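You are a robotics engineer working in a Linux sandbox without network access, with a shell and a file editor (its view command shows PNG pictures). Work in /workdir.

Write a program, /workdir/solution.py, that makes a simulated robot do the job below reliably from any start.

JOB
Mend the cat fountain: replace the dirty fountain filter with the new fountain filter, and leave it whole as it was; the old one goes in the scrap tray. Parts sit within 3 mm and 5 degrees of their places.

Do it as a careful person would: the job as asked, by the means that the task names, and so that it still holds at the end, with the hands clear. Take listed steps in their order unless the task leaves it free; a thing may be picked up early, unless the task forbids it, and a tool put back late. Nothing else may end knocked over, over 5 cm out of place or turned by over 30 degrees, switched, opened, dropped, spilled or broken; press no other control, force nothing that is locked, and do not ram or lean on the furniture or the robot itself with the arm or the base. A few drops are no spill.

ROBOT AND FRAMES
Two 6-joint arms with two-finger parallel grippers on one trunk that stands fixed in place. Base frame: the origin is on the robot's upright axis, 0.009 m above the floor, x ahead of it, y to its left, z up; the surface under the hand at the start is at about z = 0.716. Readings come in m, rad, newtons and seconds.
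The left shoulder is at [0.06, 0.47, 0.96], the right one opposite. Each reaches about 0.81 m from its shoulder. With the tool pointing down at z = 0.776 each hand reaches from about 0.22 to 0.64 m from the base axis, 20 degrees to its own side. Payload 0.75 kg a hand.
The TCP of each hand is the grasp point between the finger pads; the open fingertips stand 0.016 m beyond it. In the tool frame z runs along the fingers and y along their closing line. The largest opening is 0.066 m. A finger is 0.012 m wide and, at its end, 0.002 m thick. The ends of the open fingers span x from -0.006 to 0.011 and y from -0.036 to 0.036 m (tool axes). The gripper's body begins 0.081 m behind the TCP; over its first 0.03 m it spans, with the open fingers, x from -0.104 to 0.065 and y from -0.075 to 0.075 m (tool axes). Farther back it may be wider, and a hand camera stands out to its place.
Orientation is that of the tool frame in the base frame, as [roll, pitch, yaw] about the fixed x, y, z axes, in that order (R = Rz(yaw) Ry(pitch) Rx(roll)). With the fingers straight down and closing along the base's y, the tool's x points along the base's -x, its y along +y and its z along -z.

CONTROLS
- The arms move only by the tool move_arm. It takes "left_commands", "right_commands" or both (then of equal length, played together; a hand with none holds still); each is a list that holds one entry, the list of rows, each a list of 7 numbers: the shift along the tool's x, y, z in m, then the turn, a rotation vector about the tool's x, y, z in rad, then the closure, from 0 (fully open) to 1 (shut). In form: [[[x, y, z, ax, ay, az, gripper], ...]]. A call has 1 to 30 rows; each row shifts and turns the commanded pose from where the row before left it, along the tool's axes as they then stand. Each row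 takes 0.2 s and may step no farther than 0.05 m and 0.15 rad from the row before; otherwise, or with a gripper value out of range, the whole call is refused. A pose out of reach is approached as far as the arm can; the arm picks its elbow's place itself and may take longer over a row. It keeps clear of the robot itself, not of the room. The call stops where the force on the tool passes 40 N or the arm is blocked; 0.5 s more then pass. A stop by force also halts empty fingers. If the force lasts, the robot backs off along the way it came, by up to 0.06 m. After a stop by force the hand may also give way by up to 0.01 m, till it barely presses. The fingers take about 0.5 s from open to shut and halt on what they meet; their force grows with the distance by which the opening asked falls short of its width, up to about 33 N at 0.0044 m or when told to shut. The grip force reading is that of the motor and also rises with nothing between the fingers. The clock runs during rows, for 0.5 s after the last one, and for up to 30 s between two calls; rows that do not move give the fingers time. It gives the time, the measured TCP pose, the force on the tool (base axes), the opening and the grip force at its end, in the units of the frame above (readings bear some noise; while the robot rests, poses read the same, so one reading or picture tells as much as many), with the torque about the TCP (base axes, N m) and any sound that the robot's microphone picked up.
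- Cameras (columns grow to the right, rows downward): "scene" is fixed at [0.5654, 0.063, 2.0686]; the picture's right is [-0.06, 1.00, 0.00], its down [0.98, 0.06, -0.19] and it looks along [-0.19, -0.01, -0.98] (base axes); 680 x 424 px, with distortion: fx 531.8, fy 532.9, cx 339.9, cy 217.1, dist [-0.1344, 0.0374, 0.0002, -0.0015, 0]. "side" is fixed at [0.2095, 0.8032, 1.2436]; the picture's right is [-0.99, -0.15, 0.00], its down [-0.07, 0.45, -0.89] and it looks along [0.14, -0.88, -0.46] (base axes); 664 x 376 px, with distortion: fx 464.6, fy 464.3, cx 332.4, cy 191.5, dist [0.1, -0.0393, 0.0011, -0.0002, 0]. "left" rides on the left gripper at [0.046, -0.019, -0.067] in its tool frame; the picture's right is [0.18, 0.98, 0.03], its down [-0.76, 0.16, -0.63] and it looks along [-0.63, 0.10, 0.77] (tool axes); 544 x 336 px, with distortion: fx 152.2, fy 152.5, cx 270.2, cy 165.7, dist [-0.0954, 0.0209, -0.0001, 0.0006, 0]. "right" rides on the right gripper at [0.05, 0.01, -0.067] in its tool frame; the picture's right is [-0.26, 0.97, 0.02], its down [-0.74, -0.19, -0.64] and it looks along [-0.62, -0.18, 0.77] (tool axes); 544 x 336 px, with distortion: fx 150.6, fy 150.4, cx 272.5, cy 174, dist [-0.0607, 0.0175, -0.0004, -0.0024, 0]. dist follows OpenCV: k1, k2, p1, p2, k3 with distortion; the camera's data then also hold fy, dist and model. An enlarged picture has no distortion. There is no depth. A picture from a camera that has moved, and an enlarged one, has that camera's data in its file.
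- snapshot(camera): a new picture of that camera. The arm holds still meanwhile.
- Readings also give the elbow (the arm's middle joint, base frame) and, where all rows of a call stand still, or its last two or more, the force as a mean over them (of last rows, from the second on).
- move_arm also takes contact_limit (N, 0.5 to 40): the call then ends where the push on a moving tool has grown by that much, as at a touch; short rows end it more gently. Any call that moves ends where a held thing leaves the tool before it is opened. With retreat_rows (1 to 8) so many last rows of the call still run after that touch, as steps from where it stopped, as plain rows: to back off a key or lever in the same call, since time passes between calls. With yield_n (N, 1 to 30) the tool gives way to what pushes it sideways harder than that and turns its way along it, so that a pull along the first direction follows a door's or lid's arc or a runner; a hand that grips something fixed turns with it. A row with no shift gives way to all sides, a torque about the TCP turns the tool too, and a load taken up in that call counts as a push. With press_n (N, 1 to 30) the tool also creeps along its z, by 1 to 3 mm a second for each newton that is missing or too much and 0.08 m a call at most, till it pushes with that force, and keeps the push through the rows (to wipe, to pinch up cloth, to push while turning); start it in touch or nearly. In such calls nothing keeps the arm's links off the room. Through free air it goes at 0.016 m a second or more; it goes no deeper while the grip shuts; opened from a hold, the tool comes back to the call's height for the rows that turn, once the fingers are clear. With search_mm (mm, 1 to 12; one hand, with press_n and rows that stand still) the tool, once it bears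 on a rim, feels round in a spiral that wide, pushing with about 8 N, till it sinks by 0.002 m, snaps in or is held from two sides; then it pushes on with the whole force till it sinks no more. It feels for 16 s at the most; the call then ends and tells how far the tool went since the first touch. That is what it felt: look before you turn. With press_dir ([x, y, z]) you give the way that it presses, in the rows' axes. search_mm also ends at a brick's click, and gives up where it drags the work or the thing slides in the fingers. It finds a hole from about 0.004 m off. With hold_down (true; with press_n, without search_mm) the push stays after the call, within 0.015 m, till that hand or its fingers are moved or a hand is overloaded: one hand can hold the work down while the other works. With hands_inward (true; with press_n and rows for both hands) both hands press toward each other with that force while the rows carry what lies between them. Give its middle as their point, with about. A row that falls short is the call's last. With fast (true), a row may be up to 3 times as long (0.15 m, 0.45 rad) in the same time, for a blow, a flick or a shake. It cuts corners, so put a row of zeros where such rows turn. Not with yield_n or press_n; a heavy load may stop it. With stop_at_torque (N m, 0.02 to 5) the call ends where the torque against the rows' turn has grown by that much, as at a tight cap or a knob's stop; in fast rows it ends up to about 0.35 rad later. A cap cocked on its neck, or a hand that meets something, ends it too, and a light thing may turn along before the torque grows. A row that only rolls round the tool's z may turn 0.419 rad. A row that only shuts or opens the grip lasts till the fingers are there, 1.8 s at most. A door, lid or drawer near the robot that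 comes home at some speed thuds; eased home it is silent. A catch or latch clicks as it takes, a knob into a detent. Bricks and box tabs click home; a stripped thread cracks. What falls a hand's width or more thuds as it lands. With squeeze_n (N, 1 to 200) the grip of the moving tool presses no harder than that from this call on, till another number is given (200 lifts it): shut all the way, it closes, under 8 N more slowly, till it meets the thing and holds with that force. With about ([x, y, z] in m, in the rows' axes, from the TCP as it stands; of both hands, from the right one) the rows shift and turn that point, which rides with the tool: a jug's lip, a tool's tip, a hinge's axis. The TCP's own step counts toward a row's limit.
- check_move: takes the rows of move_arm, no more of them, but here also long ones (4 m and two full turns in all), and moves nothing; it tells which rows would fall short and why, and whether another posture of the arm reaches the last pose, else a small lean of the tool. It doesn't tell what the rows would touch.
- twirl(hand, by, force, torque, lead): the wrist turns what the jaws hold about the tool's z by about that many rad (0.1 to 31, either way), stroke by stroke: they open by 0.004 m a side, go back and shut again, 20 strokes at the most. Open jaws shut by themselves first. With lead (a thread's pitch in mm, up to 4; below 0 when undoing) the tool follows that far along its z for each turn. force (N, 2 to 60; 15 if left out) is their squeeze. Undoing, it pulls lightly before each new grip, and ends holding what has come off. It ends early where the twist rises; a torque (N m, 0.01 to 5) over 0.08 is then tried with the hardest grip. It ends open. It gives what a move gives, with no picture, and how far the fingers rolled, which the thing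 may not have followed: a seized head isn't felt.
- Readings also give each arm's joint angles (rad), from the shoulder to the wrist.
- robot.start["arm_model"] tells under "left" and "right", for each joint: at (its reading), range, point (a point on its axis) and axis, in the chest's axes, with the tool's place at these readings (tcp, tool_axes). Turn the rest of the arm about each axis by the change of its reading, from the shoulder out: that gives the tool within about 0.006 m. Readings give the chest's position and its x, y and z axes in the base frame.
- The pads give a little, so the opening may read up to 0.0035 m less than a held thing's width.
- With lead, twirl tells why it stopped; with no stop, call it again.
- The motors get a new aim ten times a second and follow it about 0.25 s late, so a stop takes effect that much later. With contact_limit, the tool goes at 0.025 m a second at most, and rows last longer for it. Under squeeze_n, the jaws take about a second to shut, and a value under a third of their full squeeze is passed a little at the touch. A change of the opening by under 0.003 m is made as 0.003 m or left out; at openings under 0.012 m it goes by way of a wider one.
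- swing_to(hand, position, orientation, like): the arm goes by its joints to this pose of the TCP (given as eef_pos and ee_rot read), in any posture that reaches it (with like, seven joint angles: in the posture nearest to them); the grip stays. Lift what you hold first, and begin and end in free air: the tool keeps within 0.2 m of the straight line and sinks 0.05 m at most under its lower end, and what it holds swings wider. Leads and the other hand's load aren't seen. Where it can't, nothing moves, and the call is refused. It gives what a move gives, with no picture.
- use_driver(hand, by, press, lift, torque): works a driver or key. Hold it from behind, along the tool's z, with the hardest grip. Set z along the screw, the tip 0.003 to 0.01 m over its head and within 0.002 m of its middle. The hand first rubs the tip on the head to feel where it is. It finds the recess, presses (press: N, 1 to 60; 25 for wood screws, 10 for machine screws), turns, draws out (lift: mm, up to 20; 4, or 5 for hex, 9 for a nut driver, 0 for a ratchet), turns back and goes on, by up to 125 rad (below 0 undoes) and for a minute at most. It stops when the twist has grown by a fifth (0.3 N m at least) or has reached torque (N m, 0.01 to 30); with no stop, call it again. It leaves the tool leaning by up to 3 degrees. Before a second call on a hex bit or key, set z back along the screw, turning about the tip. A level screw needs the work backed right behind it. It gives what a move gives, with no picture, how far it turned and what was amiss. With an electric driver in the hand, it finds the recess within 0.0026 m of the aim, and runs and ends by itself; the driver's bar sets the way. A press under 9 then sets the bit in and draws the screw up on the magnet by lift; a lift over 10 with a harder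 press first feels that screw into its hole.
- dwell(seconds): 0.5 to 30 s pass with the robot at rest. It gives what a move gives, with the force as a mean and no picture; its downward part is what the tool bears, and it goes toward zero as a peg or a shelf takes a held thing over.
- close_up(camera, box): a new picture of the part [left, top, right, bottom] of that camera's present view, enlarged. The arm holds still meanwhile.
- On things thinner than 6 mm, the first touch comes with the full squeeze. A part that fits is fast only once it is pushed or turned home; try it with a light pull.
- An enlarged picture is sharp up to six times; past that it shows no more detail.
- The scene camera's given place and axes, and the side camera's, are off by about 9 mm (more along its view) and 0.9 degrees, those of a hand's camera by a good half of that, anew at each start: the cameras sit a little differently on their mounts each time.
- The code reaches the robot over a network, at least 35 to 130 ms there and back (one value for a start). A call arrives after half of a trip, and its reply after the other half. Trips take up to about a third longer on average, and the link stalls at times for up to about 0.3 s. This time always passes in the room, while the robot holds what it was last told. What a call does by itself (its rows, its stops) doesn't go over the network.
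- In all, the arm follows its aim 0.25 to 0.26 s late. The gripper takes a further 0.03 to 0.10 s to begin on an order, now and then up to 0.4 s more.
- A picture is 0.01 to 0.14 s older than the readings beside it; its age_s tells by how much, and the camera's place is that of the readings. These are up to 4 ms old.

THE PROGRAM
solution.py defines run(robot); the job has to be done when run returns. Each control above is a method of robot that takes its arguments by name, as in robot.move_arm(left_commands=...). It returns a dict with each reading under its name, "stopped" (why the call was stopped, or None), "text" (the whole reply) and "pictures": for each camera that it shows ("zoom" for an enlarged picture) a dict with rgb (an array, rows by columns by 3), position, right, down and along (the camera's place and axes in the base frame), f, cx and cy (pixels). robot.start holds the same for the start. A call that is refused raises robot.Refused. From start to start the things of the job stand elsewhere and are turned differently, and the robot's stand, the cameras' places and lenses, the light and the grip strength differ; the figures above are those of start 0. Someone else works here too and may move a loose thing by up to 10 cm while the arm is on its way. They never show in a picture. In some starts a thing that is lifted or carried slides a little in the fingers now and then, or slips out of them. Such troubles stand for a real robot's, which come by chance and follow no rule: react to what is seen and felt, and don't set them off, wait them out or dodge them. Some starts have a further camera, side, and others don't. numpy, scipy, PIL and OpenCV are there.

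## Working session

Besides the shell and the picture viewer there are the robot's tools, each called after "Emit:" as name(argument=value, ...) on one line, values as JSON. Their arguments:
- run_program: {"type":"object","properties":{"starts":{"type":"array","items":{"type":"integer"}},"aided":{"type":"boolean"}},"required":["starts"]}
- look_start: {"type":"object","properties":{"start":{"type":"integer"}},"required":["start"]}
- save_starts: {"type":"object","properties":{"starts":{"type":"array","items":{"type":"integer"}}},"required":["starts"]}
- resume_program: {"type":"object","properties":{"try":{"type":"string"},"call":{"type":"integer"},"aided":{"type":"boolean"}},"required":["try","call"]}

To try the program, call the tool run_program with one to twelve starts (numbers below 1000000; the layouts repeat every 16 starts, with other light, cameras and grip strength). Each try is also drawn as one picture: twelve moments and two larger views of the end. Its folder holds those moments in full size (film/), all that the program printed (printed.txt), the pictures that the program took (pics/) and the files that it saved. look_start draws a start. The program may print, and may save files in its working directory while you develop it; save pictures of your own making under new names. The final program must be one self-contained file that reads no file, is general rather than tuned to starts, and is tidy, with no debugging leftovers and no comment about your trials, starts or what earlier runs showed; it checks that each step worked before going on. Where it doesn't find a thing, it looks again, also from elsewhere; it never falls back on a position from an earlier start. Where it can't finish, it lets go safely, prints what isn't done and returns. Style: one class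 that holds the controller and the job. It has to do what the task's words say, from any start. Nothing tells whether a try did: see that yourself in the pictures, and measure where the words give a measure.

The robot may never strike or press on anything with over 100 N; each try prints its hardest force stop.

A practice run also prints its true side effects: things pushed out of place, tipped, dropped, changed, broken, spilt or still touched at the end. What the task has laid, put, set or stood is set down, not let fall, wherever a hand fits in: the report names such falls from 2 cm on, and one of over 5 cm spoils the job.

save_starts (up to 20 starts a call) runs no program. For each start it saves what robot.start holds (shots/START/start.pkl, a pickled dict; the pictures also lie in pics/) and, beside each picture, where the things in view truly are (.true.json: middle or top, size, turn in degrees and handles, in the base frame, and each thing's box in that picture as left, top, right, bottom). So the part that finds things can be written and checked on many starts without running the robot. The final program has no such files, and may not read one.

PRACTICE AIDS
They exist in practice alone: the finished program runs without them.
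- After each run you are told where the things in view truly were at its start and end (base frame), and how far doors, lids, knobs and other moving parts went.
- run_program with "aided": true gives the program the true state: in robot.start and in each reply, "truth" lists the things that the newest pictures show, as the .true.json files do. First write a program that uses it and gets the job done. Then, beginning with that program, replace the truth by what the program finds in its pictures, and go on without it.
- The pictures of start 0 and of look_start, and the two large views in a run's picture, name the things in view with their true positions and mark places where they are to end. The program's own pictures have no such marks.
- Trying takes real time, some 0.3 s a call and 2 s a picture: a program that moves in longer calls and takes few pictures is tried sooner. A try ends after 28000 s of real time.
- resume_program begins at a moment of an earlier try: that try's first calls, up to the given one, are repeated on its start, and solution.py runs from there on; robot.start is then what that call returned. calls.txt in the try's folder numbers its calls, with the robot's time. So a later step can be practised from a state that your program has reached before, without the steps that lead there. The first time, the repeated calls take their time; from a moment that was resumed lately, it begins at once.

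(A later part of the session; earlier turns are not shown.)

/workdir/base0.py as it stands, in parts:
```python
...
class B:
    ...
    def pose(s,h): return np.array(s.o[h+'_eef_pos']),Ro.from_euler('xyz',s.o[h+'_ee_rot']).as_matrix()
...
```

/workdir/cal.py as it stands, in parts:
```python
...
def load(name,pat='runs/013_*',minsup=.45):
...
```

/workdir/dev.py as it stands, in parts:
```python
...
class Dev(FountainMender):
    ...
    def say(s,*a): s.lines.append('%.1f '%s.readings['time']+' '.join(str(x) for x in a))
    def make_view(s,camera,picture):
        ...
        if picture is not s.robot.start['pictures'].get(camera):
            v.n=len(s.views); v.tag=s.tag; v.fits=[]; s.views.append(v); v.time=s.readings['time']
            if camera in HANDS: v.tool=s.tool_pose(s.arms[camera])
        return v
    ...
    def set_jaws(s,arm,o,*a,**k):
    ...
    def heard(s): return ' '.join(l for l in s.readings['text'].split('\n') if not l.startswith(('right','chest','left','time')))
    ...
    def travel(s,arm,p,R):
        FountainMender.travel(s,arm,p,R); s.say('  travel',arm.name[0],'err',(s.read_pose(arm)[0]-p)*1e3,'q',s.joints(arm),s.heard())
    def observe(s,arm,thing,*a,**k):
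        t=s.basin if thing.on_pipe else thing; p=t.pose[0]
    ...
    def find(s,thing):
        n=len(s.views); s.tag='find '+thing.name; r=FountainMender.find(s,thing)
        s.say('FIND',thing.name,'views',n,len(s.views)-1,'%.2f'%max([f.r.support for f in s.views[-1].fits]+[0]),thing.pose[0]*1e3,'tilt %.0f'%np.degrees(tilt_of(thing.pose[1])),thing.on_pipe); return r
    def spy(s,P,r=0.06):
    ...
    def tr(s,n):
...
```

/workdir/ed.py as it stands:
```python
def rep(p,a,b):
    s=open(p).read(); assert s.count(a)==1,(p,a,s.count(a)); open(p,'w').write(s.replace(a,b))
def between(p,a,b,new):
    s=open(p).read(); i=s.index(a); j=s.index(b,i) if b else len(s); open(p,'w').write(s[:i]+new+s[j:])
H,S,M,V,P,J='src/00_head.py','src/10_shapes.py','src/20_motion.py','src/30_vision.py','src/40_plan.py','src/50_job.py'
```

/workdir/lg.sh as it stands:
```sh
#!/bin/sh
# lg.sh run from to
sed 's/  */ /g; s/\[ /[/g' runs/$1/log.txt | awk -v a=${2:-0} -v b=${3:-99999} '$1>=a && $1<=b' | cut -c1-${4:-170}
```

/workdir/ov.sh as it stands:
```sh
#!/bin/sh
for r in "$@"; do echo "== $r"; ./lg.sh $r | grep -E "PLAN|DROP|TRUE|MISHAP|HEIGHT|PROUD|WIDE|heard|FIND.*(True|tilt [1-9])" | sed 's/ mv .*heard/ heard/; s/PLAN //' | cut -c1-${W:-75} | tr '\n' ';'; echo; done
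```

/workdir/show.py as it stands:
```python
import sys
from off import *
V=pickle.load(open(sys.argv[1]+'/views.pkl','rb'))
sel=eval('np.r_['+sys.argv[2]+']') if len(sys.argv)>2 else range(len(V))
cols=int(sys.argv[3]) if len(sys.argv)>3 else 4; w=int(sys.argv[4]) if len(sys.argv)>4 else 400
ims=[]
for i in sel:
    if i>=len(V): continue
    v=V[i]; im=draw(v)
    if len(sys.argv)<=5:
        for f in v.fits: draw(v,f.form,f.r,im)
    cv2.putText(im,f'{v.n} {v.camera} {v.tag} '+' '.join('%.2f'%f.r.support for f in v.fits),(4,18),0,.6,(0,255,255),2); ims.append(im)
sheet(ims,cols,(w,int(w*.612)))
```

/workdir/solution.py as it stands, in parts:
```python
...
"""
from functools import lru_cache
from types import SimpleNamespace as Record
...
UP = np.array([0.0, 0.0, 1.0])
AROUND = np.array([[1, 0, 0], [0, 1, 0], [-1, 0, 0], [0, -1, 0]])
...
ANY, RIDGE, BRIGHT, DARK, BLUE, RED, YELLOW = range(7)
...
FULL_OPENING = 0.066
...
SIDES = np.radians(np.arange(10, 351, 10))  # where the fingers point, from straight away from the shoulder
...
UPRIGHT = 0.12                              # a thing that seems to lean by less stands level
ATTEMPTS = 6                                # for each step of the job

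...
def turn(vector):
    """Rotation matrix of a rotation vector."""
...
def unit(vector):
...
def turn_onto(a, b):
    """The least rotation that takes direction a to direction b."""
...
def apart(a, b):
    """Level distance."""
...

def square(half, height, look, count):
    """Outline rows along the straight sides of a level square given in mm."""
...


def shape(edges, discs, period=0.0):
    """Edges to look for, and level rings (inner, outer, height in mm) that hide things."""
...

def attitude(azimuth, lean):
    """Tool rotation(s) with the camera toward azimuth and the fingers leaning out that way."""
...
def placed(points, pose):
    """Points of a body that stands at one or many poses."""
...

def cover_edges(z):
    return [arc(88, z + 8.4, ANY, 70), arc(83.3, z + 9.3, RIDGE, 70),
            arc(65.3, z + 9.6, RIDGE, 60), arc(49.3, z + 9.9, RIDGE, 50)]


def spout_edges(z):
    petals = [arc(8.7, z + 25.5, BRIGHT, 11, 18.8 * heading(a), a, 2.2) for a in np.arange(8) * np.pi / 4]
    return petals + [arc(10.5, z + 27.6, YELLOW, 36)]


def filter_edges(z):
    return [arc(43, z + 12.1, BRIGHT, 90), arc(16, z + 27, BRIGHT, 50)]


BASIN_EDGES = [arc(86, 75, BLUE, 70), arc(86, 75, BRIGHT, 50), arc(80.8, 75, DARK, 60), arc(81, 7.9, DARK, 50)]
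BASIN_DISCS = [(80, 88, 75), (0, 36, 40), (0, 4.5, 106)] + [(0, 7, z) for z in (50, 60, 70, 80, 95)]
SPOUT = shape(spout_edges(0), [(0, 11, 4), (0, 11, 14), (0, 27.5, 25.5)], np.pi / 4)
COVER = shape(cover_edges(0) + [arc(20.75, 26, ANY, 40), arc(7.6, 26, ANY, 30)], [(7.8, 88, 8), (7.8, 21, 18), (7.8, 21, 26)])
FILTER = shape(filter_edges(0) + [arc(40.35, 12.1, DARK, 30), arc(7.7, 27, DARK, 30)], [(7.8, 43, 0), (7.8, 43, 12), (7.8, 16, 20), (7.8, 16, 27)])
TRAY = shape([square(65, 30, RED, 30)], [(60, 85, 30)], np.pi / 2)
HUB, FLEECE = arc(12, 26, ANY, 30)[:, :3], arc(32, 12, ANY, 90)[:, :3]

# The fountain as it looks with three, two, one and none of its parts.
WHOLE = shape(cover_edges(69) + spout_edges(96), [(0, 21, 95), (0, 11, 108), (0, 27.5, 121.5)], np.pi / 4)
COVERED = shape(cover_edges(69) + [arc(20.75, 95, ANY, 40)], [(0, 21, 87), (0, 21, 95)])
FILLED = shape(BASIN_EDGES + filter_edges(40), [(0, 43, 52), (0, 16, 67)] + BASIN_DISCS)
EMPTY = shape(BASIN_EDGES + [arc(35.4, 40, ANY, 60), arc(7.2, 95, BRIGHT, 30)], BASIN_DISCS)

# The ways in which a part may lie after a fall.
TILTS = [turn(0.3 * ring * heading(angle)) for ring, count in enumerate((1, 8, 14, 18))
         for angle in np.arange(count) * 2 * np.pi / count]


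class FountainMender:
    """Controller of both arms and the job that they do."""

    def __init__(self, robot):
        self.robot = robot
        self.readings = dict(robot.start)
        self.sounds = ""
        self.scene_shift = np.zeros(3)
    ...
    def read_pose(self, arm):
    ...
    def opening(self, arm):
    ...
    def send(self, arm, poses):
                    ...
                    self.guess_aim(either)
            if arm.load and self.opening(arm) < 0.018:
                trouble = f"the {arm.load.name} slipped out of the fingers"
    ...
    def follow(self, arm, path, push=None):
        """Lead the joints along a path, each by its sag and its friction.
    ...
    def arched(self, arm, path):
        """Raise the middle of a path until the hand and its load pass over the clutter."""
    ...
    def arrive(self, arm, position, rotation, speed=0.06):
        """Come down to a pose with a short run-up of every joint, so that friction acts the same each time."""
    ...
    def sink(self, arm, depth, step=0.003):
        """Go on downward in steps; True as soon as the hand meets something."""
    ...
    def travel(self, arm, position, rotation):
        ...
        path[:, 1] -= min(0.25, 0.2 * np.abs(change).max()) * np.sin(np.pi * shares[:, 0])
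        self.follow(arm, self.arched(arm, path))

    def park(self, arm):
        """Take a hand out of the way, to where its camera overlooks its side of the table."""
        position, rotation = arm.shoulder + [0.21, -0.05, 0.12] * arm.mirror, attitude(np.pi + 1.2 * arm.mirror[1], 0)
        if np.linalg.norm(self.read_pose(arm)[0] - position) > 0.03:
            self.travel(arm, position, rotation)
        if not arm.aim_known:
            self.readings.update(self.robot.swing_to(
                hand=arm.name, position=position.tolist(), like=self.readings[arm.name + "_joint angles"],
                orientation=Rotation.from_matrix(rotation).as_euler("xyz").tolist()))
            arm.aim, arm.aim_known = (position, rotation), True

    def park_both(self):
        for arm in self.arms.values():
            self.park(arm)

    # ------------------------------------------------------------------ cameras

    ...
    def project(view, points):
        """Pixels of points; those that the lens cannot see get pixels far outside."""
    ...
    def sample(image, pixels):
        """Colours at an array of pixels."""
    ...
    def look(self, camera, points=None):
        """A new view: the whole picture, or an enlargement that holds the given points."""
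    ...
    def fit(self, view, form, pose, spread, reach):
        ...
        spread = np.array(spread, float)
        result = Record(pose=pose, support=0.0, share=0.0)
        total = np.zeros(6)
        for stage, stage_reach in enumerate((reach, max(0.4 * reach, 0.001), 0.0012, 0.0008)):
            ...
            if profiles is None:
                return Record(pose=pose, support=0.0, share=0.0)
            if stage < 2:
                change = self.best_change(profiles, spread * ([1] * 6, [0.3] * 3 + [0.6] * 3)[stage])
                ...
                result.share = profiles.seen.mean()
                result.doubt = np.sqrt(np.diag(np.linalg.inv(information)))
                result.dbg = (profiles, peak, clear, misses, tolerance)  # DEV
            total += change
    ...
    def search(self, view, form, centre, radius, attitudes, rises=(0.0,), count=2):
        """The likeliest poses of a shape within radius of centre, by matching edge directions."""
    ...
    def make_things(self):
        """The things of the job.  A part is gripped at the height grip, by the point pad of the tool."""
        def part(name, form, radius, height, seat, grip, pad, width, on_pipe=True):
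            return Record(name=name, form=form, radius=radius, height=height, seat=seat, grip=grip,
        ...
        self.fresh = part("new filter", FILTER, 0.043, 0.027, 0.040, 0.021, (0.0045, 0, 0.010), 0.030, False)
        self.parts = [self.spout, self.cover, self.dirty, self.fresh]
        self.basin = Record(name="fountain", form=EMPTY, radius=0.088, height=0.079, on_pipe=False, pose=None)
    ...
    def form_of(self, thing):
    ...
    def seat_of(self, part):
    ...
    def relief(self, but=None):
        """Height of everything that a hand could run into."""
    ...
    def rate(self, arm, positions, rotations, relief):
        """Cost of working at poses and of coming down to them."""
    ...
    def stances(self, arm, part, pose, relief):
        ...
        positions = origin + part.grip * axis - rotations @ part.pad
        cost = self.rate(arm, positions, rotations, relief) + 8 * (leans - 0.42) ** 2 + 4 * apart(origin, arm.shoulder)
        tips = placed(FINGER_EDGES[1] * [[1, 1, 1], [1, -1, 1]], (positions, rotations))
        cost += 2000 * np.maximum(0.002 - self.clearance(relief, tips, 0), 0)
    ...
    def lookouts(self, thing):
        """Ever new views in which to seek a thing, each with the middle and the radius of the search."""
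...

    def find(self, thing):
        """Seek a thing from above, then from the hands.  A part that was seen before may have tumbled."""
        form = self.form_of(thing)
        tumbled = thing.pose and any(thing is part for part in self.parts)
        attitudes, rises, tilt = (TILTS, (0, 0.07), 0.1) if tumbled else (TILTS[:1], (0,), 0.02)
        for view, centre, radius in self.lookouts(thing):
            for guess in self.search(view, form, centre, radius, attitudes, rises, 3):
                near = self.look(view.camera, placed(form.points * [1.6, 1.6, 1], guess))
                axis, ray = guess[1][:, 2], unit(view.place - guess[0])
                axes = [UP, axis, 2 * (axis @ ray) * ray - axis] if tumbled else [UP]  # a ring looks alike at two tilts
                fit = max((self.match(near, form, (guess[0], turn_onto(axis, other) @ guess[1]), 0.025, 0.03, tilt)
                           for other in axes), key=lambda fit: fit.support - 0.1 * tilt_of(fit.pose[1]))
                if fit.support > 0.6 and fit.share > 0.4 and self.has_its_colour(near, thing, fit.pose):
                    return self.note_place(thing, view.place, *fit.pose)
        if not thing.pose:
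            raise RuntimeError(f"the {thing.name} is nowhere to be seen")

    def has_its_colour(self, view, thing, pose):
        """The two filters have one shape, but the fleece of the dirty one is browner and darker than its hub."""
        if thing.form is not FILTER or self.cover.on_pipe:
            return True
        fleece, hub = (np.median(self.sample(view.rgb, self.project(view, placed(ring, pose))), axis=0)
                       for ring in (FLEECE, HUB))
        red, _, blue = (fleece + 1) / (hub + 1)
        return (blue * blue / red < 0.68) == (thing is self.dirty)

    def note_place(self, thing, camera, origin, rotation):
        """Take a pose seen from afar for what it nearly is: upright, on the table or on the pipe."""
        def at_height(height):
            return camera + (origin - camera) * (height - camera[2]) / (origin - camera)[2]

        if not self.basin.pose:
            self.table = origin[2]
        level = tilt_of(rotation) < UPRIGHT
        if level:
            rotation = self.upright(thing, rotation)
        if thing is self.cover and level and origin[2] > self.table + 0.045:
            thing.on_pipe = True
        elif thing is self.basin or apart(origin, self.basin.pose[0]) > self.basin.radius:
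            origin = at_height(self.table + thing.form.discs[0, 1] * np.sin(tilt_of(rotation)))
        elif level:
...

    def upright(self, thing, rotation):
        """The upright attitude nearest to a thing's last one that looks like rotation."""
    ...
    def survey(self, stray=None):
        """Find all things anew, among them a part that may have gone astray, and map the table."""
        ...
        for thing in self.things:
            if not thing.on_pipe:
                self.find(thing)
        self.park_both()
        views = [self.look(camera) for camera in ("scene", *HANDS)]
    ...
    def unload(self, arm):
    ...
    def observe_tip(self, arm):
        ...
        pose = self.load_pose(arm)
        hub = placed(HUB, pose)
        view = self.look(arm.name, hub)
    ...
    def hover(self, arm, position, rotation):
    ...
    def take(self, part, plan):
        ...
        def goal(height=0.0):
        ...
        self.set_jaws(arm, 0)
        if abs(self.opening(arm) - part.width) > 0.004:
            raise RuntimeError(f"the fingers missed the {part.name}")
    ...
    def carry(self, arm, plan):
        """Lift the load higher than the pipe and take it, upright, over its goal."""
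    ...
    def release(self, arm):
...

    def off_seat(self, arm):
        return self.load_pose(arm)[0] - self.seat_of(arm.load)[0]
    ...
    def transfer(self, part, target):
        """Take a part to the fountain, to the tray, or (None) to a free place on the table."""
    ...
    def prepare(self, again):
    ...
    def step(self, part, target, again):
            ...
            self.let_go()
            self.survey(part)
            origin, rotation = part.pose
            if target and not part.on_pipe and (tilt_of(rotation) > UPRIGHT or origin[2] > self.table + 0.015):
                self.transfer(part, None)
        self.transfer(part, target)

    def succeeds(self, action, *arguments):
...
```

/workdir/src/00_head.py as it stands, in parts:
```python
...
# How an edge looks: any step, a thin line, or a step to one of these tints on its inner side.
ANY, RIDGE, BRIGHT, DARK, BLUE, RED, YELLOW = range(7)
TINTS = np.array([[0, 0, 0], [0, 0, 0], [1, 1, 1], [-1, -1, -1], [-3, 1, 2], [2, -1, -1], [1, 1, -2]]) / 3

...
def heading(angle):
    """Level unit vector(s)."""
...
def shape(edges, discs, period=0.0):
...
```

View /workdir/v/a.png

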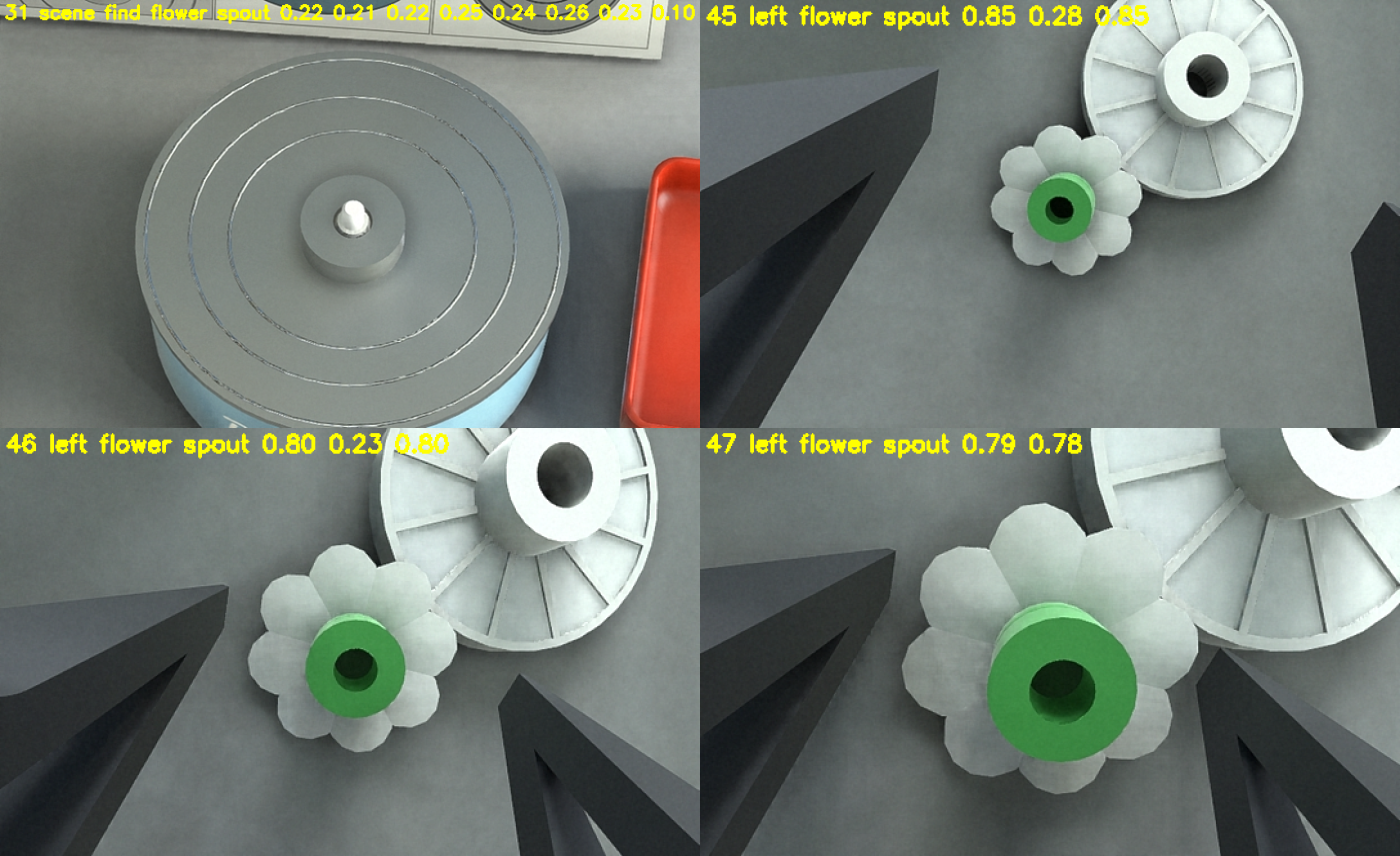

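```bash
cd /workdir && python - <<'E'
from ed import *
rep(H,"ANY, RIDGE, BRIGHT, DARK, BLUE, RED, YELLOW = range(7)\nTINTS = np.array([[0, 0, 0], [0, 0, 0], [1, 1, 1], [-1, -1, -1], [-3, 1, 2], [2, -1, -1], [1, 1, -2]]) / 3",
"ANY, RIDGE, BRIGHT, DARK, BLUE, RED, YELLOW, GREEN = range(8)\nTINTS = np.array([[0, 0, 0], [0, 0, 0], [1, 1, 1], [-1, -1, -1], [-3, 1, 2], [2, -1, -1], [1, 1, -2], [-1, 2, -1]]) / 3")
E
cat > an23.py <<'E'
from off import *
V=pickle.load(open('runs/025_start3/views.pkl','rb'))
s=FountainMender.__new__(FountainMender)
for r in (9.0,9.4,9.8,10.2):
  for zp in (5,6.5,8):
    pet=[arc(8.7, zp, BRIGHT, 11, 18.8 * heading(a), a, 2.2) for a in np.arange(8) * np.pi / 4]
    form=shape(pet+[arc(r,32,GREEN,36),arc(r*.44,32,DARK,16)],[(0,27.5,zp)]+[(0,r,z) for z in (14,20,26,32)],np.pi/4)
    out=[]
    for i in (45,46,47,50,54,56):
        v=V[i]; v.rgb=v.rgb.astype(np.float32); v.screens=[]; f=max(v.fits,key=lambda f:f.r.support); p=f.r.pose
        g=s.match(v,form,(p[0]+p[1][:,2]*(25.5-zp)*1e-3,p[1]),0,0.005,0.15)
        out.append('%.2f/%2.0f'%(g.support,np.degrees(tilt_of(g.pose[1]))))
    print(r,zp,*out)
E
python an23.py
```

```text
9.0 5 0.72/16 0.74/15 0.73/15 0.71/15 0.64/ 5 0.74/ 1
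9.0 6.5 0.69/15 0.74/15 0.71/15 0.71/15 0.62/ 3 0.74/ 1
9.0 8 0.68/15 0.73/16 0.69/16 0.69/16 0.60/ 4 0.69/ 1
9.4 5 0.75/15 0.76/15 0.78/15 0.77/15 0.69/ 4 0.78/ 2
9.4 6.5 0.70/15 0.74/15 0.74/15 0.73/15 0.64/ 4 0.76/ 1
9.4 8 0.69/15 0.74/15 0.74/15 0.71/15 0.63/ 5 0.76/ 0
9.8 5 0.81/14 0.90/15 0.94/15 0.93/15 0.87/ 2 0.88/ 3
9.8 6.5 0.80/15 0.80/15 0.81/15 0.80/15 0.76/ 2 0.82/ 2
9.8 8 0.80/15 0.78/15 0.76/15 0.76/15 0.71/ 2 0.80/ 1
10.2 5 0.92/13 0.95/15 0.86/15 0.86/15 0.82/ 1 1.00/ 3
10.2 6.5 0.91/14 0.96/15 0.94/15 0.94/15 0.86/ 1 1.00/ 3
10.2 8 0.91/15 0.96/15 0.94/15 0.94/15 0.90/ 1 0.99/ 2
```

```bash
cd /workdir && cp -r src src_v2 && python - <<'E'
from ed import *
# forms carry the width at which they are gripped
between(H,'def shape(','def attitude(','''def shape(edges, discs, period=0.0, width=None):
    """Edges to look for, level rings (inner, outer, height in mm) that hide things,
    the turn after which it looks the same, and the opening of fingers that hold it."""
    rows = np.vstack(edges)
    return Record(points=rows[:, :3], normals=rows[:, 3:6], looks=rows[:, 6].astype(int),
                  discs=1e-3 * np.array(discs, float).reshape(-1, 3), period=period, width=width)


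''')
rep(H,'''def square(''','''def ring(radius, height):
    """Points on a level circle given in mm."""
    return arc(radius, height, ANY, 30)[:, :3]


def square(''')
rep(H,"from functools import lru_cache","from contextlib import suppress\nfrom functools import lru_cache")
rep(H,"ATTEMPTS = 6 ","ATTEMPTS = 8 ")
open(S,'w').write('''

def cover_edges(z):
    return [arc(88, z + 8.4, ANY, 70), arc(83.3, z + 9.3, RIDGE, 70),
            arc(65.3, z + 9.6, RIDGE, 60), arc(49.3, z + 9.9, RIDGE, 50)]


def petal_edges(z):
    return [arc(8.7, z, BRIGHT, 11, 18.8 * heading(a), a, 2.2) for a in np.arange(8) * np.pi / 4]


def spout_edges(z):
    return petal_edges(z + 25.5) + [arc(10.5, z + 27.6, YELLOW, 36)]


def filter_edges(z):
    return [arc(43, z + 12.1, BRIGHT, 90), arc(16, z + 27, BRIGHT, 50)]


SPOUT = shape(spout_edges(0), [(0, 11, 4), (0, 11, 14), (0, 27.5, 25.5)], np.pi / 4, width=0.053)
UPTURNED = shape(petal_edges(5) + [arc(10.3, 30, GREEN, 36), arc(4.5, 30, DARK, 16)],
                 [(0, 11, 20), (0, 11, 30), (0, 27.5, 5)], np.pi / 4, width=0.020)
COVER = shape(cover_edges(0) + [arc(20.75, 26, ANY, 40), arc(7.6, 26, ANY, 30)],
              [(7.8, 88, 8), (7.8, 21, 18), (7.8, 21, 26)], width=0.040)
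FILTER = shape(filter_edges(0) + [arc(40.35, 12.1, DARK, 30), arc(7.7, 27, DARK, 30)],
               [(7.8, 43, 0), (7.8, 43, 12), (7.8, 16, 20), (7.8, 16, 27)], width=0.030)
TRAY = shape([square(65, 30, RED, 30)], [(60, 85, 30)], np.pi / 2)

# The fountain as it looks with three, two, one and none of its parts.
BASIN_EDGES = [arc(86, 75, BLUE, 70), arc(86, 75, BRIGHT, 50), arc(80.8, 75, DARK, 60), arc(81, 7.9, DARK, 50)]
BASIN_DISCS = [(80, 88, 75), (0, 36, 40), (0, 4.5, 106)] + [(0, 7, z) for z in (50, 60, 70, 80, 95)]
WHOLE = shape(cover_edges(69) + spout_edges(96), [(0, 21, 95), (0, 11, 108), (0, 27.5, 121.5)], np.pi / 4)
COVERED = shape(cover_edges(69) + [arc(20.75, 95, ANY, 40)], [(0, 21, 87), (0, 21, 95)])
FILLED = shape(BASIN_EDGES + filter_edges(40), [(0, 43, 52), (0, 16, 67)] + BASIN_DISCS)
EMPTY = shape(BASIN_EDGES + [arc(35.4, 40, ANY, 60), arc(7.2, 95, BRIGHT, 30)], BASIN_DISCS)

# The ways in which a part may lie after a fall.
TILTS = [turn(0.3 * steps * heading(angle)) for steps, count in enumerate((1, 8, 14, 18))
         for angle in np.arange(count) * 2 * np.pi / count]
''')
between(P,'        def part(name','        self.parts = ','''        def part(name, form, radius, height, seat, grip, pad, on_pipe=True):
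            return Record(name=name, form=form, radius=radius, height=height, seat=seat, grip=grip,
                          pad=np.array(pad), on_pipe=on_pipe, pose=None, taken_by=None, failed=[])

        self.spout = part("flower spout", SPOUT, 0.0275, 0.032, 0.096, 0.025, (0.003, 0, 0.003))
        self.cover = part("cover", COVER, 0.088, 0.026, 0.069, 0.019, (0.0045, 0, 0.010))
        self.dirty = part("dirty filter", FILTER, 0.043, 0.027, 0.040, 0.021, (0.0045, 0, 0.010))
        self.fresh = part("new filter", FILTER, 0.043, 0.027, 0.040, 0.021, (0.0045, 0, 0.010), on_pipe=False)
''')
rep(P,"        cost = self.rate(arm, positions, rotations, relief) + 8 * (leans - 0.42) ** 2 + 4 * apart(origin, arm.shoulder)\n",
"        cost = self.rate(arm, positions, rotations, relief) + 4 * apart(origin, arm.shoulder)\n        cost += 80 * (leans - 0.85) ** 2 if part.form is UPTURNED else 8 * (leans - 0.42) ** 2\n")
rep(J,"part.width","part.form.width")
rep(M,"self.opening(arm) < 0.018","self.opening(arm) < 0.6 * arm.load.form.width")
rep(V,"        result = Record(pose=pose, support=0.0, share=0.0)\n","        result = Record(form=form, pose=pose, support=0.0, share=0.0)\n")
rep(V,"                return Record(pose=pose, support=0.0, share=0.0)\n","                return Record(form=form, pose=pose, support=0.0, share=0.0)\n")
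rep(V,"                result.doubt = np.sqrt(np.diag(np.linalg.inv(information)))\n","")
between(J,'    def find(self','    def upright(','''    def find(self, thing):
        """Seek a thing from above, then from the hands.  A part that was seen before may have tumbled."""
        forms = [SPOUT, UPTURNED] if thing is self.spout else [self.form_of(thing)]
        tumbled = thing.pose and any(thing is part for part in self.parts)
        attitudes, rises, tilt = (TILTS, (0, 0.07), 0.1) if tumbled else (TILTS[:1], (0,), 0.02)
        for view, centre, radius in self.lookouts(thing):
            for origin, rotation in self.search(view, forms[0], centre, radius, attitudes, rises, 3):
                near = self.look(view.camera, placed(forms[0].points * [1.6, 1.6, 1], (origin, rotation)))
                axis, ray = rotation[:, 2], unit(view.place - origin)
                mirrored = 2 * (axis @ ray) * ray - axis  # a ring looks alike at two tilts
                fits = [self.match(near, form, (origin, turn_onto(axis, other) @ rotation), 0.025, 0.03, tilt)
                        for form in forms for other in ([UP, axis, mirrored] if tumbled else [UP])]
                for fit in sorted(fits, key=lambda fit: 0.1 * tilt_of(fit.pose[1]) - fit.support):
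                    if fit.support > 0.6 and fit.share > 0.4 and self.has_its_colour(near, thing, fit):
                        self.note_place(thing, view.place, fit)
                        return True
        return False

    def has_its_colour(self, view, thing, fit):
        def colour(radius, height):
            return 1 + np.median(self.sample(view.rgb, self.project(view, placed(ring(radius, height), fit.pose))), 0)

        if thing is self.spout:  # its heart is yellow and its stem green
            red, green, blue = colour(7, 30)
            return blue < 0.8 * green and (red < 0.8 * green) == (fit.form is UPTURNED)
        if fit.form is FILTER and not self.cover.on_pipe:  # a dirty fleece is browner and darker than its hub
            red, _, blue = colour(32, 12) / colour(12, 26)
            return (blue * blue / red < 0.68) == (thing is self.dirty)
        return True

    def note_place(self, thing, camera, fit):
        """Take a pose seen from afar for what it nearly is: upright, on the table or on the pipe."""
        def at_height(height):
            return camera + (origin - camera) * (height - camera[2]) / (origin - camera)[2]

        origin, rotation = fit.pose
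        if not self.basin.pose:
            self.table = origin[2]
        if thing is self.spout:
            thing.form = fit.form
        level = tilt_of(rotation) < UPRIGHT
        if level:
            rotation = self.upright(thing, rotation)
        raised = thing.form.discs[0, 1] * np.sin(tilt_of(rotation))
        if thing is self.cover and level and origin[2] > self.table + 0.045:
            thing.on_pipe = True
        elif thing is self.basin or apart(origin, self.basin.pose[0]) > self.basin.radius:
            origin = at_height(self.table + raised)
        elif level and fit.form is not UPTURNED:
            seat = self.seat_of(thing)[0]
            thing.on_pipe = apart(at_height(seat[2]), seat) < 0.012 and origin[2] < seat[2] + 0.045
        thing.pose = origin, rotation

''')
rep(J,'''            if not thing.on_pipe:
                self.find(thing)
''','''            if not thing.on_pipe and not self.find(thing) and (thing is stray or not thing.pose):
                raise RuntimeError(f"the {thing.name} is nowhere to be seen")
''')
rep(J,"hub = placed(HUB, pose)","hub = placed(ring(12, 26), pose)")
rep(J,'''    def off_seat(''','''    def turn_over(self, part):
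        """Lay the upturned spout on its side, from where it can be taken by its petals."""
        plan = self.plan(part, None)
        arm = plan.arm
        self.take(part, plan)
        self.carry(arm, plan)
        rotations = attitude(SIDES, -1.0)
        positions = plan.goal[0] + 0.045 * UP - rotations @ part.pad
        best = self.rate(arm, positions, rotations, self.relief()).argmin()
        self.hover(arm, positions[best], rotations[best])
        self.arrive(arm, positions[best], rotations[best])
        self.sink(arm, 0.03)
        self.unload(arm)
        self.release(arm)

    def off_seat(''')
rep(J,'''            self.survey(part)
''','''            self.survey(part)
            if part.form is UPTURNED:
                self.turn_over(part)
                raise RuntimeError(f"the {part.name} lay upside down")
''')
between(M,"        self.follow(arm, self.arched(arm, path))\n\n    def park","    def park_both",'''        self.follow(arm, self.arched(arm, path))
        self.fix_aim(arm)

    def fix_aim(self, arm):
        """Rows only add to the command, and so do their errors; a swing to the spot sets it outright."""
        with suppress(self.robot.Refused):
            self.readings.update(self.robot.swing_to(
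                hand=arm.name, position=arm.aim[0].tolist(), like=self.readings[arm.name + "_joint angles"],
                orientation=Rotation.from_matrix(arm.aim[1]).as_euler("xyz").tolist()))
            arm.aim_known = True

    def park(self, arm):
        """Take a hand out of the way, to where its camera overlooks its side of the table."""
        position = arm.shoulder + [0.21, -0.05, 0.12] * arm.mirror
        if np.linalg.norm(self.read_pose(arm)[0] - position) > 0.03 or not arm.aim_known:
            self.travel(arm, position, attitude(np.pi + 1.2 * arm.mirror[1], 0))

''')
rep('dev.py',"            v.n=len(s.views);","            for o in s.views[-40:-30]: o.rgb=o.rgb.astype(np.uint8)\n            v.n=len(s.views);")
rep('dev.py',"    def observe(s,","""    def fix_aim(s,arm):
        p=s.read_pose(arm)[0]; t=s.readings['time']; FountainMender.fix_aim(s,arm); s.say('  fix',arm.name[0],(s.read_pose(arm)[0]-p)*1e3,'%.1fs'%(s.readings['time']-t),s.heard())
    def observe(s,""")
rep('dev.py',"thing.on_pipe); return r","thing.on_pipe,'UPTURNED'*(thing.form is UPTURNED),'LOST'*(not r)); return r")
E
cat > e16.py <<'E'
def main(s):
    """make the spout lie upside down, then recover"""
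    s.prepare(False); s.transfer(s.spout,None)
    part=s.spout
    for k in range(3):
        plan=s.plan(part,None); arm=plan.arm; plan.lean=0.7
        s.set_jaws(arm,FULL_OPENING); s.take(part,plan); s.carry(arm,plan)
        Rs=attitude(SIDES,-1.55); Ps=plan.goal[0]+0.09*UP-Rs@part.pad
        b=s.rate(arm,Ps,Rs,s.relief()).argmin(); s.hover(arm,Ps[b],Rs[b]); s.arrive(arm,Ps[b],Rs[b]); s.unload(arm); s.release(arm)
        v=s.look('scene',part.pose[0]+0.15*AROUND); v.tag='DROP'; t=s.tr('spout'); s.say('TRUE',v.n,t[0]*1e3,t[1].get('tilt')); print('TILT',t[1].get('tilt'))
        if not any(s.succeeds(s.step,part,None,True) for _ in range(6)): break
        print('recovered')
E
cat src/*.py dev.py e16.py > solution.py; sed -i 's/(True|/(True|UPT|LOST|/' ov.sh
```

```text
(no output)
```

Emit:
run_program(starts=[3,4,7,9], aided=true)

```text
start 3: the program crashed; ended at 0 s after 0 calls; force stops 0; side effects: none; picture: runs/026_start3/film.png
truly, at the start (base frame, m): cat fountain basin middle [0.425, -0.001, 0.775], turned -115.0 degrees; new fountain filter middle [0.34, 0.19, 0.735], turned 67.0 degrees; fountain cover middle [0.425, -0.001, 0.803], turned -115.0 degrees; flower spout middle [0.425, -0.001, 0.833], turned -115.0 degrees; scrap top [0.389, -0.182, 0.725], turned -107.0 degrees; scrap tray middle [0.389, -0.182, 0.736], turned -107.0 degrees; leaflet middle [0.635, -0.027, 0.817], turned -103.0 degrees
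truly, at the end (base frame, m): cat fountain basin middle [0.425, -0.001, 0.775], turned -115.0 degrees; new fountain filter middle [0.34, 0.19, 0.735], turned 67.0 degrees; fountain cover middle [0.425, -0.001, 0.803], turned -115.0 degrees; flower spout middle [0.425, -0.001, 0.833], turned -115.0 degrees; scrap top [0.389, -0.182, 0.725], turned -107.0 degrees; scrap tray middle [0.389, -0.182, 0.736], turned -107.0 degrees; leaflet middle [0.635, -0.027, 0.817], turned -103.0 degrees
Traceback (most recent call last):
  File "solution.py", line 185
    """Controller of both arms and the job that they do."""
IndentationError: unexpected indent

start 4: the program crashed; ended at 0 s after 0 calls; force stops 0; side effects: none; picture: runs/026_start4/film.png
truly, at the start (base frame, m): cat fountain basin middle [0.424, -0.008, 0.777], turned -78.0 degrees; new fountain filter middle [0.289, 0.197, 0.737], turned 36.0 degrees; fountain cover middle [0.424, -0.008, 0.805], turned -78.0 degrees; flower spout middle [0.424, -0.008, 0.835], turned -78.0 degrees; scrap top [0.508, -0.181, 0.727], turned -87.0 degrees; scrap tray middle [0.508, -0.181, 0.738], turned -87.0 degrees
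truly, at the end (base frame, m): cat fountain basin middle [0.424, -0.008, 0.777], turned -78.0 degrees; new fountain filter middle [0.289, 0.197, 0.737], turned 36.0 degrees; fountain cover middle [0.424, -0.008, 0.805], turned -78.0 degrees; flower spout middle [0.424, -0.008, 0.835], turned -78.0 degrees; scrap top [0.508, -0.181, 0.727], turned -87.0 degrees; scrap tray middle [0.508, -0.181, 0.738], turned -87.0 degrees
Traceback (most recent call last):
  File "solution.py", line 185
    """Controller of both arms and the job that they do."""
IndentationError: unexpected indent

start 7: the program crashed; ended at 0 s after 0 calls; force stops 0; side effects: none; picture: runs/026_start7/film.png
truly, at the start (base frame, m): cat fountain basin middle [0.365, -0.112, 0.772], turned -85.0 degrees; new fountain filter middle [0.429, 0.06, 0.732], turned -154.0 degrees; fountain cover middle [0.365, -0.112, 0.801], turned -85.0 degrees; flower spout middle [0.365, -0.112, 0.831], turned -85.0 degrees; scrap top [0.365, -0.321, 0.723], turned -111.0 degrees; scrap tray middle [0.365, -0.321, 0.734], turned -111.0 degrees; leaflet middle [0.676, -0.084, 0.815], turned -81.0 degrees; nose cone middle [0.578, 0.285, 0.728], turned -155.0 degrees
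truly, at the end (base frame, m): cat fountain basin middle [0.365, -0.112, 0.772], turned -85.0 degrees; new fountain filter middle [0.429, 0.06, 0.732], turned -154.0 degrees; fountain cover middle [0.365, -0.112, 0.801], turned -85.0 degrees; flower spout middle [0.365, -0.112, 0.831], turned -85.0 degrees; scrap top [0.365, -0.321, 0.723], turned -111.0 degrees; scrap tray middle [0.365, -0.321, 0.734], turned -111.0 degrees; leaflet middle [0.676, -0.084, 0.815], turned -81.0 degrees; nose cone middle [0.578, 0.285, 0.728], turned -155.0 degrees
Traceback (most recent call last):
  File "solution.py", line 185
    """Controller of both arms and the job that they do."""
IndentationError: unexpected indent

start 9: the program crashed; ended at 0 s after 0 calls; force stops 0; side effects: none; picture: runs/026_start9/film.png
truly, at the start (base frame, m): cat fountain basin middle [0.453, -0.004, 0.786], turned -104.0 degrees; new fountain filter middle [0.497, 0.264, 0.746], turned 140.0 degrees; fountain cover middle [0.453, -0.004, 0.815], turned -104.0 degrees; flower spout middle [0.453, -0.004, 0.844], turned -104.0 degrees; scrap top [0.555, -0.221, 0.737], turned -110.0 degrees; scrap tray middle [0.555, -0.221, 0.748], turned -110.0 degrees
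truly, at the end (base frame, m): cat fountain basin middle [0.453, -0.004, 0.786], turned -104.0 degrees; new fountain filter middle [0.497, 0.264, 0.746], turned 140.0 degrees; fountain cover middle [0.453, -0.004, 0.815], turned -104.0 degrees; flower spout middle [0.453, -0.004, 0.844], turned -104.0 degrees; scrap top [0.555, -0.221, 0.737], turned -110.0 degrees; scrap tray middle [0.555, -0.221, 0.748], turned -110.0 degrees
Traceback (most recent call last):
  File "solution.py", line 185
    """Controller of both arms and the job that they do."""
IndentationError: unexpected indent
```

```bash
cd /workdir && printf '\n\nclass FountainMender:\n' >> src/10_shapes.py && cat > b.sh <<'E'
#!/bin/sh
cat src/*.py dev.py $1 > solution.py && python -c "import solution" && echo built
E
chmod +x b.sh && ./b.sh e16.py
```

```text
built
```

Emit:
run_program(starts=[3,7,9], aided=true)

```text
start 3: the program ran to its end; ended at 374 s after 290 calls; force stops 0; side effects: none; picture: runs/027_start3/film.png
truly, at the start (base frame, m): cat fountain basin middle [0.425, -0.001, 0.775], turned -115.0 degrees; new fountain filter middle [0.34, 0.19, 0.735], turned 67.0 degrees; fountain cover middle [0.425, -0.001, 0.803], turned -115.0 degrees; flower spout middle [0.425, -0.001, 0.833], turned -115.0 degrees; scrap top [0.389, -0.182, 0.725], turned -107.0 degrees; scrap tray middle [0.389, -0.182, 0.736], turned -107.0 degrees; leaflet middle [0.635, -0.027, 0.817], turned -103.0 degrees
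truly, at the end (base frame, m): cat fountain basin middle [0.425, -0.001, 0.775], turned -115.0 degrees; new fountain filter middle [0.34, 0.19, 0.735], turned 67.0 degrees; fountain cover middle [0.425, -0.001, 0.803], turned -115.0 degrees; flower spout middle [0.34, 0.331, 0.737], turned -128.0 degrees; scrap top [0.389, -0.182, 0.725], turned -107.0 degrees; nose cone middle [0.61, 0.445, 0.731], turned -53.0 degrees; three-vaned rotor middle [0.595, 0.589, 0.737], turned -92.0 degrees; brass thumb nut middle [0.731, 0.526, 0.729], turned -119.0 degrees
TILT 51
recovered
TILT 51
recovered
TILT 51
recovered

start 7: the program ran to its end; ended at 457 s after 351 calls; force stops 0; side effects: none; picture: runs/027_start7/film.png
truly, at the start (base frame, m): cat fountain basin middle [0.365, -0.112, 0.772], turned -85.0 degrees; new fountain filter middle [0.429, 0.06, 0.732], turned -154.0 degrees; fountain cover middle [0.365, -0.112, 0.801], turned -85.0 degrees; flower spout middle [0.365, -0.112, 0.831], turned -85.0 degrees; scrap top [0.365, -0.321, 0.723], turned -111.0 degrees; scrap tray middle [0.365, -0.321, 0.734], turned -111.0 degrees; leaflet middle [0.676, -0.084, 0.815], turned -81.0 degrees; nose cone middle [0.578, 0.285, 0.728], turned -155.0 degrees
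truly, at the end (base frame, m): cat fountain basin middle [0.365, -0.112, 0.772], turned -85.0 degrees; new fountain filter middle [0.429, 0.06, 0.732], turned -154.0 degrees; fountain cover middle [0.365, -0.112, 0.801], turned -85.0 degrees; flower spout middle [0.527, -0.312, 0.737], turned -53.0 degrees; scrap top [0.365, -0.321, 0.723], turned -111.0 degrees; scrap tray middle [0.365, -0.321, 0.734], turned -111.0 degrees; leaflet middle [0.676, -0.084, 0.815], turned -81.0 degrees
TILT 180
Mishap: the flower spout lay upside down.
recovered
TILT 51
Mishap: the flower spout is not seen as it should be.
Mishap: the flower spout is not seen as it should be.
Mishap: the flower spout is not seen as it should be.
Mishap: the flower spout is not seen as it should be.
Mishap: the flower spout is not seen as it should be.
Mishap: the flower spout is not seen as it should be.

start 9: the program ran to its end; ended at 402 s after 327 calls; force stops 0; side effects: none; picture: runs/027_start9/film.png
truly, at the start (base frame, m): cat fountain basin middle [0.453, -0.004, 0.786], turned -104.0 degrees; new fountain filter middle [0.497, 0.264, 0.746], turned 140.0 degrees; fountain cover middle [0.453, -0.004, 0.815], turned -104.0 degrees; flower spout middle [0.453, -0.004, 0.844], turned -104.0 degrees; scrap top [0.555, -0.221, 0.737], turned -110.0 degrees; scrap tray middle [0.555, -0.221, 0.748], turned -110.0 degrees
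truly, at the end (base frame, m): cat fountain basin middle [0.454, -0.005, 0.786], turned -104.0 degrees; new fountain filter middle [0.497, 0.264, 0.746], turned 140.0 degrees; fountain cover middle [0.454, -0.005, 0.815], turned -104.0 degrees; flower spout middle [0.431, 0.386, 0.749], turned -30.0 degrees; scrap top [0.555, -0.221, 0.737], turned -110.0 degrees; nose cone middle [0.673, 0.421, 0.742], turned -46.0 degrees; three-vaned rotor middle [0.723, 0.571, 0.749], turned -103.0 degrees
TILT 52
recovered
TILT 51
recovered
TILT 51
recovered
```

```bash
cd /workdir && ./lg.sh 027_start7 100 460 120 | grep -E "TRUE|PLAN|FIND flower|MISHAP|see.*(SPOUT|UPT)" | cut -c1-110 | tail -42; grep -h " fix" runs/027_start9/log.txt | sed 's/  */ /g' | tr '\n' ';'
```

```text
152.9 PLAN flower spout right cost 9.8 [44. 112.5 85.2] [540. -340. 717.8]
164.4 see 45 UPTURNED 1.00/1.00 UPTURNED 0.15/1.00 UPTURNED 1.00/1.00 d [-0.4 -0.2 8.9] skew [1.7 -0.8]
167.4 see 46 UPTURNED 1.00/1.00 UPTURNED 0.46/1.00 UPTURNED 1.00/1.00 d [-0.8 0.3 -2.8] skew [1.6 -1.1]
169.0 see 47 UPTURNED 1.00/1.00 UPTURNED 1.00/1.00 d [-0.5 0.3 -0.8] skew [1.6 -1.2]
198.6 MISHAP the flower spout lay upside down
211.5 FIND flower spout views 54 55 0.77 [524.6 -338.8 726. ] tilt 48 False 
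211.5 PLAN flower spout right cost 7.6 [24. -34.2 5.6] [520. -250. 717.8]
222.3 see 61 SPOUT 0.95/0.83 SPOUT 0.95/0.83 SPOUT 0.95/0.83 d [6.4 -4.9 2.6] skew [1.6 -1.2]
225.5 see 62 SPOUT 1.00/1.00 SPOUT 1.00/1.00 SPOUT 1.00/1.00 d [-2.3 1.1 -2.8] skew [1.6 -1.2]
227.1 see 63 SPOUT 0.88/1.00 SPOUT 0.88/1.00 d [-1.2 0.3 -0.9] skew [1.6 -1.2]
252.5 see 67 SPOUT 1.00/1.00 SPOUT 1.00/1.00 SPOUT 1.00/1.00 d [1.6 -2. 1.2] skew [0.5 -0.3]
252.5 PLAN flower spout right cost 5.5 [32. 85.3 90.7] [515. -200. 717.8]
267.0 see 68 SPOUT 1.00/1.00 SPOUT 1.00/1.00 SPOUT 1.00/1.00 d [-6.6 -5.3 -0.8] skew [0.2 0.2]
270.0 see 69 SPOUT 1.00/1.00 SPOUT 1.00/1.00 SPOUT 1.00/1.00 d [0.6 2.7 -3. ] skew [0.2 0. ]
271.6 see 70 SPOUT 1.00/1.00 SPOUT 1.00/1.00 d [-0. 0.9 -0.9] skew [0.5 -0.3]
272.7 see 71 SPOUT 0.99/1.00 SPOUT 0.99/1.00 d [0.3 0.1 0.3] skew [0.7 -0.4]
273.9 see 72 SPOUT 1.00/1.00 SPOUT 1.00/1.00 d [-0.3 -0.1 -0.2] skew [0.9 -0.5]
300.0 TRUE 75 [527. -312. 699.] 51
309.3 FIND flower spout views 80 82 0.81 [522.7 -322.1 726.3] tilt 50 False UPTURNED 
309.3 PLAN flower spout right cost 7.1 [44. 67.8 81.5] [525. -185. 717.8]
324.0 see 88 UPTURNED 0.04/0.88 UPTURNED 0.18/0.91 UPTURNED 0.20/0.92 d [0. 0. 0.] skew [0.9 -0.5]
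324.0 MISHAP the flower spout is not seen as it should be
336.0 FIND flower spout views 93 95 0.81 [522.8 -322.1 726.3] tilt 50 False UPTURNED 
336.0 PLAN flower spout right cost 7.2 [44. 67.7 91.8] [520. -185. 717.8]
350.7 see 101 UPTURNED 0.04/0.89 UPTURNED 0.10/0.89 UPTURNED 0.15/0.90 d [0. 0. 0.] skew [0.9 -0.5]
350.7 MISHAP the flower spout is not seen as it should be
362.7 FIND flower spout views 106 108 0.81 [522.7 -322. 726.3] tilt 50 False UPTURNED 
362.7 PLAN flower spout right cost 7.2 [44. 67.8 91.8] [520. -185. 717.8]
377.4 see 114 UPTURNED 0.17/0.91 UPTURNED 0.04/0.88 UPTURNED 0.19/0.91 d [0. 0. 0.] skew [0.9 -0.5]
377.4 MISHAP the flower spout is not seen as it should be
389.5 FIND flower spout views 119 121 0.81 [522.8 -322.1 726.3] tilt 50 False UPTURNED 
389.5 PLAN flower spout right cost 7.2 [44. 67.7 91.5] [525. -185. 717.8]
404.1 see 127 UPTURNED 0.15/0.90 UPTURNED 0.19/0.90 UPTURNED 0.23/0.90 d [0. 0. 0.] skew [0.9 -0.5]
404.1 MISHAP the flower spout is not seen as it should be
416.1 FIND flower spout views 132 134 0.81 [522.7 -322.1 726.3] tilt 50 False UPTURNED 
416.1 PLAN flower spout right cost 7.3 [44. 67.7 91.8] [520. -185. 717.8]
430.7 see 140 UPTURNED 0.03/0.88 UPTURNED 0.17/0.89 UPTURNED 0.15/0.90 d [0. 0. 0.] skew [0.9 -0.5]
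430.7 MISHAP the flower spout is not seen as it should be
442.7 FIND flower spout views 145 147 0.81 [522.8 -322.1 726.3] tilt 50 False UPTURNED 
442.7 PLAN flower spout right cost 7.2 [44. 67.7 91.8] [520. -185. 717.8]
457.2 see 153 UPTURNED 0.20/0.90 UPTURNED 0.19/0.92 UPTURNED 0.22/0.90 d [0. 0. 0.] skew [0.9 -0.5]
457.2 MISHAP the flower spout is not seen as it should be
5.1 fix l [-0.3 -0.1 -1.2] 0.8s ;19.7 fix r [-0.4 0. -0.2] 0.8s ;41.5 fix l [ 1. -1.4 0.6] 0.9s ;45.2 fix l [ 0.5 0.4 -2.8] 0.8s ;55.4 fix r [-0.1 0.7 -0.2] 0.8s ;87.9 fix r [-0.3 -0.2 -0.7] 0.8s ;114.8 fix l [ 0.3 0. -0.8] 0.8s ;137.8 fix l [ 0. 0.1 -1.1] 0.8s ;153.4 fix l [-1.3 0.7 1.6] 0.8s ;170.4 fix l [-0.3 -0.5 -0.7] 0.8s ;218.7 fix l [ 0.3 -0.1 0.8] 0.8s ;239.5 fix l [-0.4 0.5 -0.3] 0.8s ;255.6 fix l [-0.4 0.4 -0.8] 0.8s ;273.0 fix l [ 0. -0.1 -0.2] 0.8s ;314.5 fix l [ 1.7 -0.5 -0.6] 0.8s ;336.3 fix l [ 0.2 0. -0.1] 0.8s ;351.9 fix l [-0.5 0.5 0.1] 0.8s ;367.5 fix l [-0.1 -1.7 -0.2] 0.8s ;
```

```bash
cd /workdir && python show.py runs/027_start7 80,81,82,88 4 400 raw; python - <<'E'
from off import *
V=pickle.load(open('runs/027_start7/views.pkl','rb'))
F=FountainMender
for i in (81,82):
    v=V[i]
    for f in v.fits:
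        if f.r.support>.5: print(i,f.name,'%.2f %.2f tilt %.0f'%(f.r.support,f.r.share,np.degrees(tilt_of(f.r.pose[1]))),f.r.pose[1][:,2],np.median(F.sample(v.rgb.astype('f4'),F.project(v,placed(ring(7,30),f.r.pose))),0))
E
```

```text
81 SPOUT 0.81 1.00 tilt 51 [-0.49 -0.61  0.63] [245.81 250.77 228.47]
81 SPOUT 0.80 1.00 tilt 52 [-0.49 -0.61  0.62] [245.66 250.64 228.43]
81 SPOUT 0.81 1.00 tilt 51 [-0.49 -0.61  0.63] [245.89 250.75 228.48]
81 UPTURNED 0.62 0.91 tilt 51 [-0.49 -0.61  0.63] [167.29 187.12 187.12]
81 UPTURNED 0.62 0.91 tilt 52 [-0.49 -0.61  0.62] [167.18 187.72 187.09]
81 UPTURNED 0.61 0.91 tilt 51 [-0.49 -0.61  0.63] [167.25 187.12 187.12]
81 UPTURNED 0.57 0.91 tilt 51 [0.23 0.74 0.63] [ 57.67 104.79  64.99]
81 UPTURNED 0.51 0.91 tilt 52 [0.24 0.76 0.61] [60.13 96.97 67.  ]
81 UPTURNED 0.55 0.91 tilt 51 [0.22 0.74 0.63] [ 58.12 104.55  65.58]
82 SPOUT 0.81 1.00 tilt 51 [-0.49 -0.6   0.63] [245.65 250.28 228.24]
82 SPOUT 0.81 1.00 tilt 51 [-0.49 -0.61  0.62] [245.66 250.23 228.15]
82 SPOUT 0.81 1.00 tilt 51 [-0.49 -0.61  0.63] [245.65 250.23 228.21]
82 UPTURNED 0.61 0.91 tilt 51 [-0.49 -0.61  0.63] [167.32 186.91 186.82]
82 UPTURNED 0.59 0.91 tilt 50 [-0.49 -0.6   0.64] [168.22 187.65 187.95]
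82 UPTURNED 0.61 0.91 tilt 51 [-0.49 -0.61  0.62] [167.16 186.28 186.19]
82 UPTURNED 0.65 0.91 tilt 51 [0.21 0.74 0.64] [ 60.18 104.7   66.59]
82 UPTURNED 0.66 0.91 tilt 50 [0.21 0.74 0.64] [ 59.91 104.88  66.78]
```

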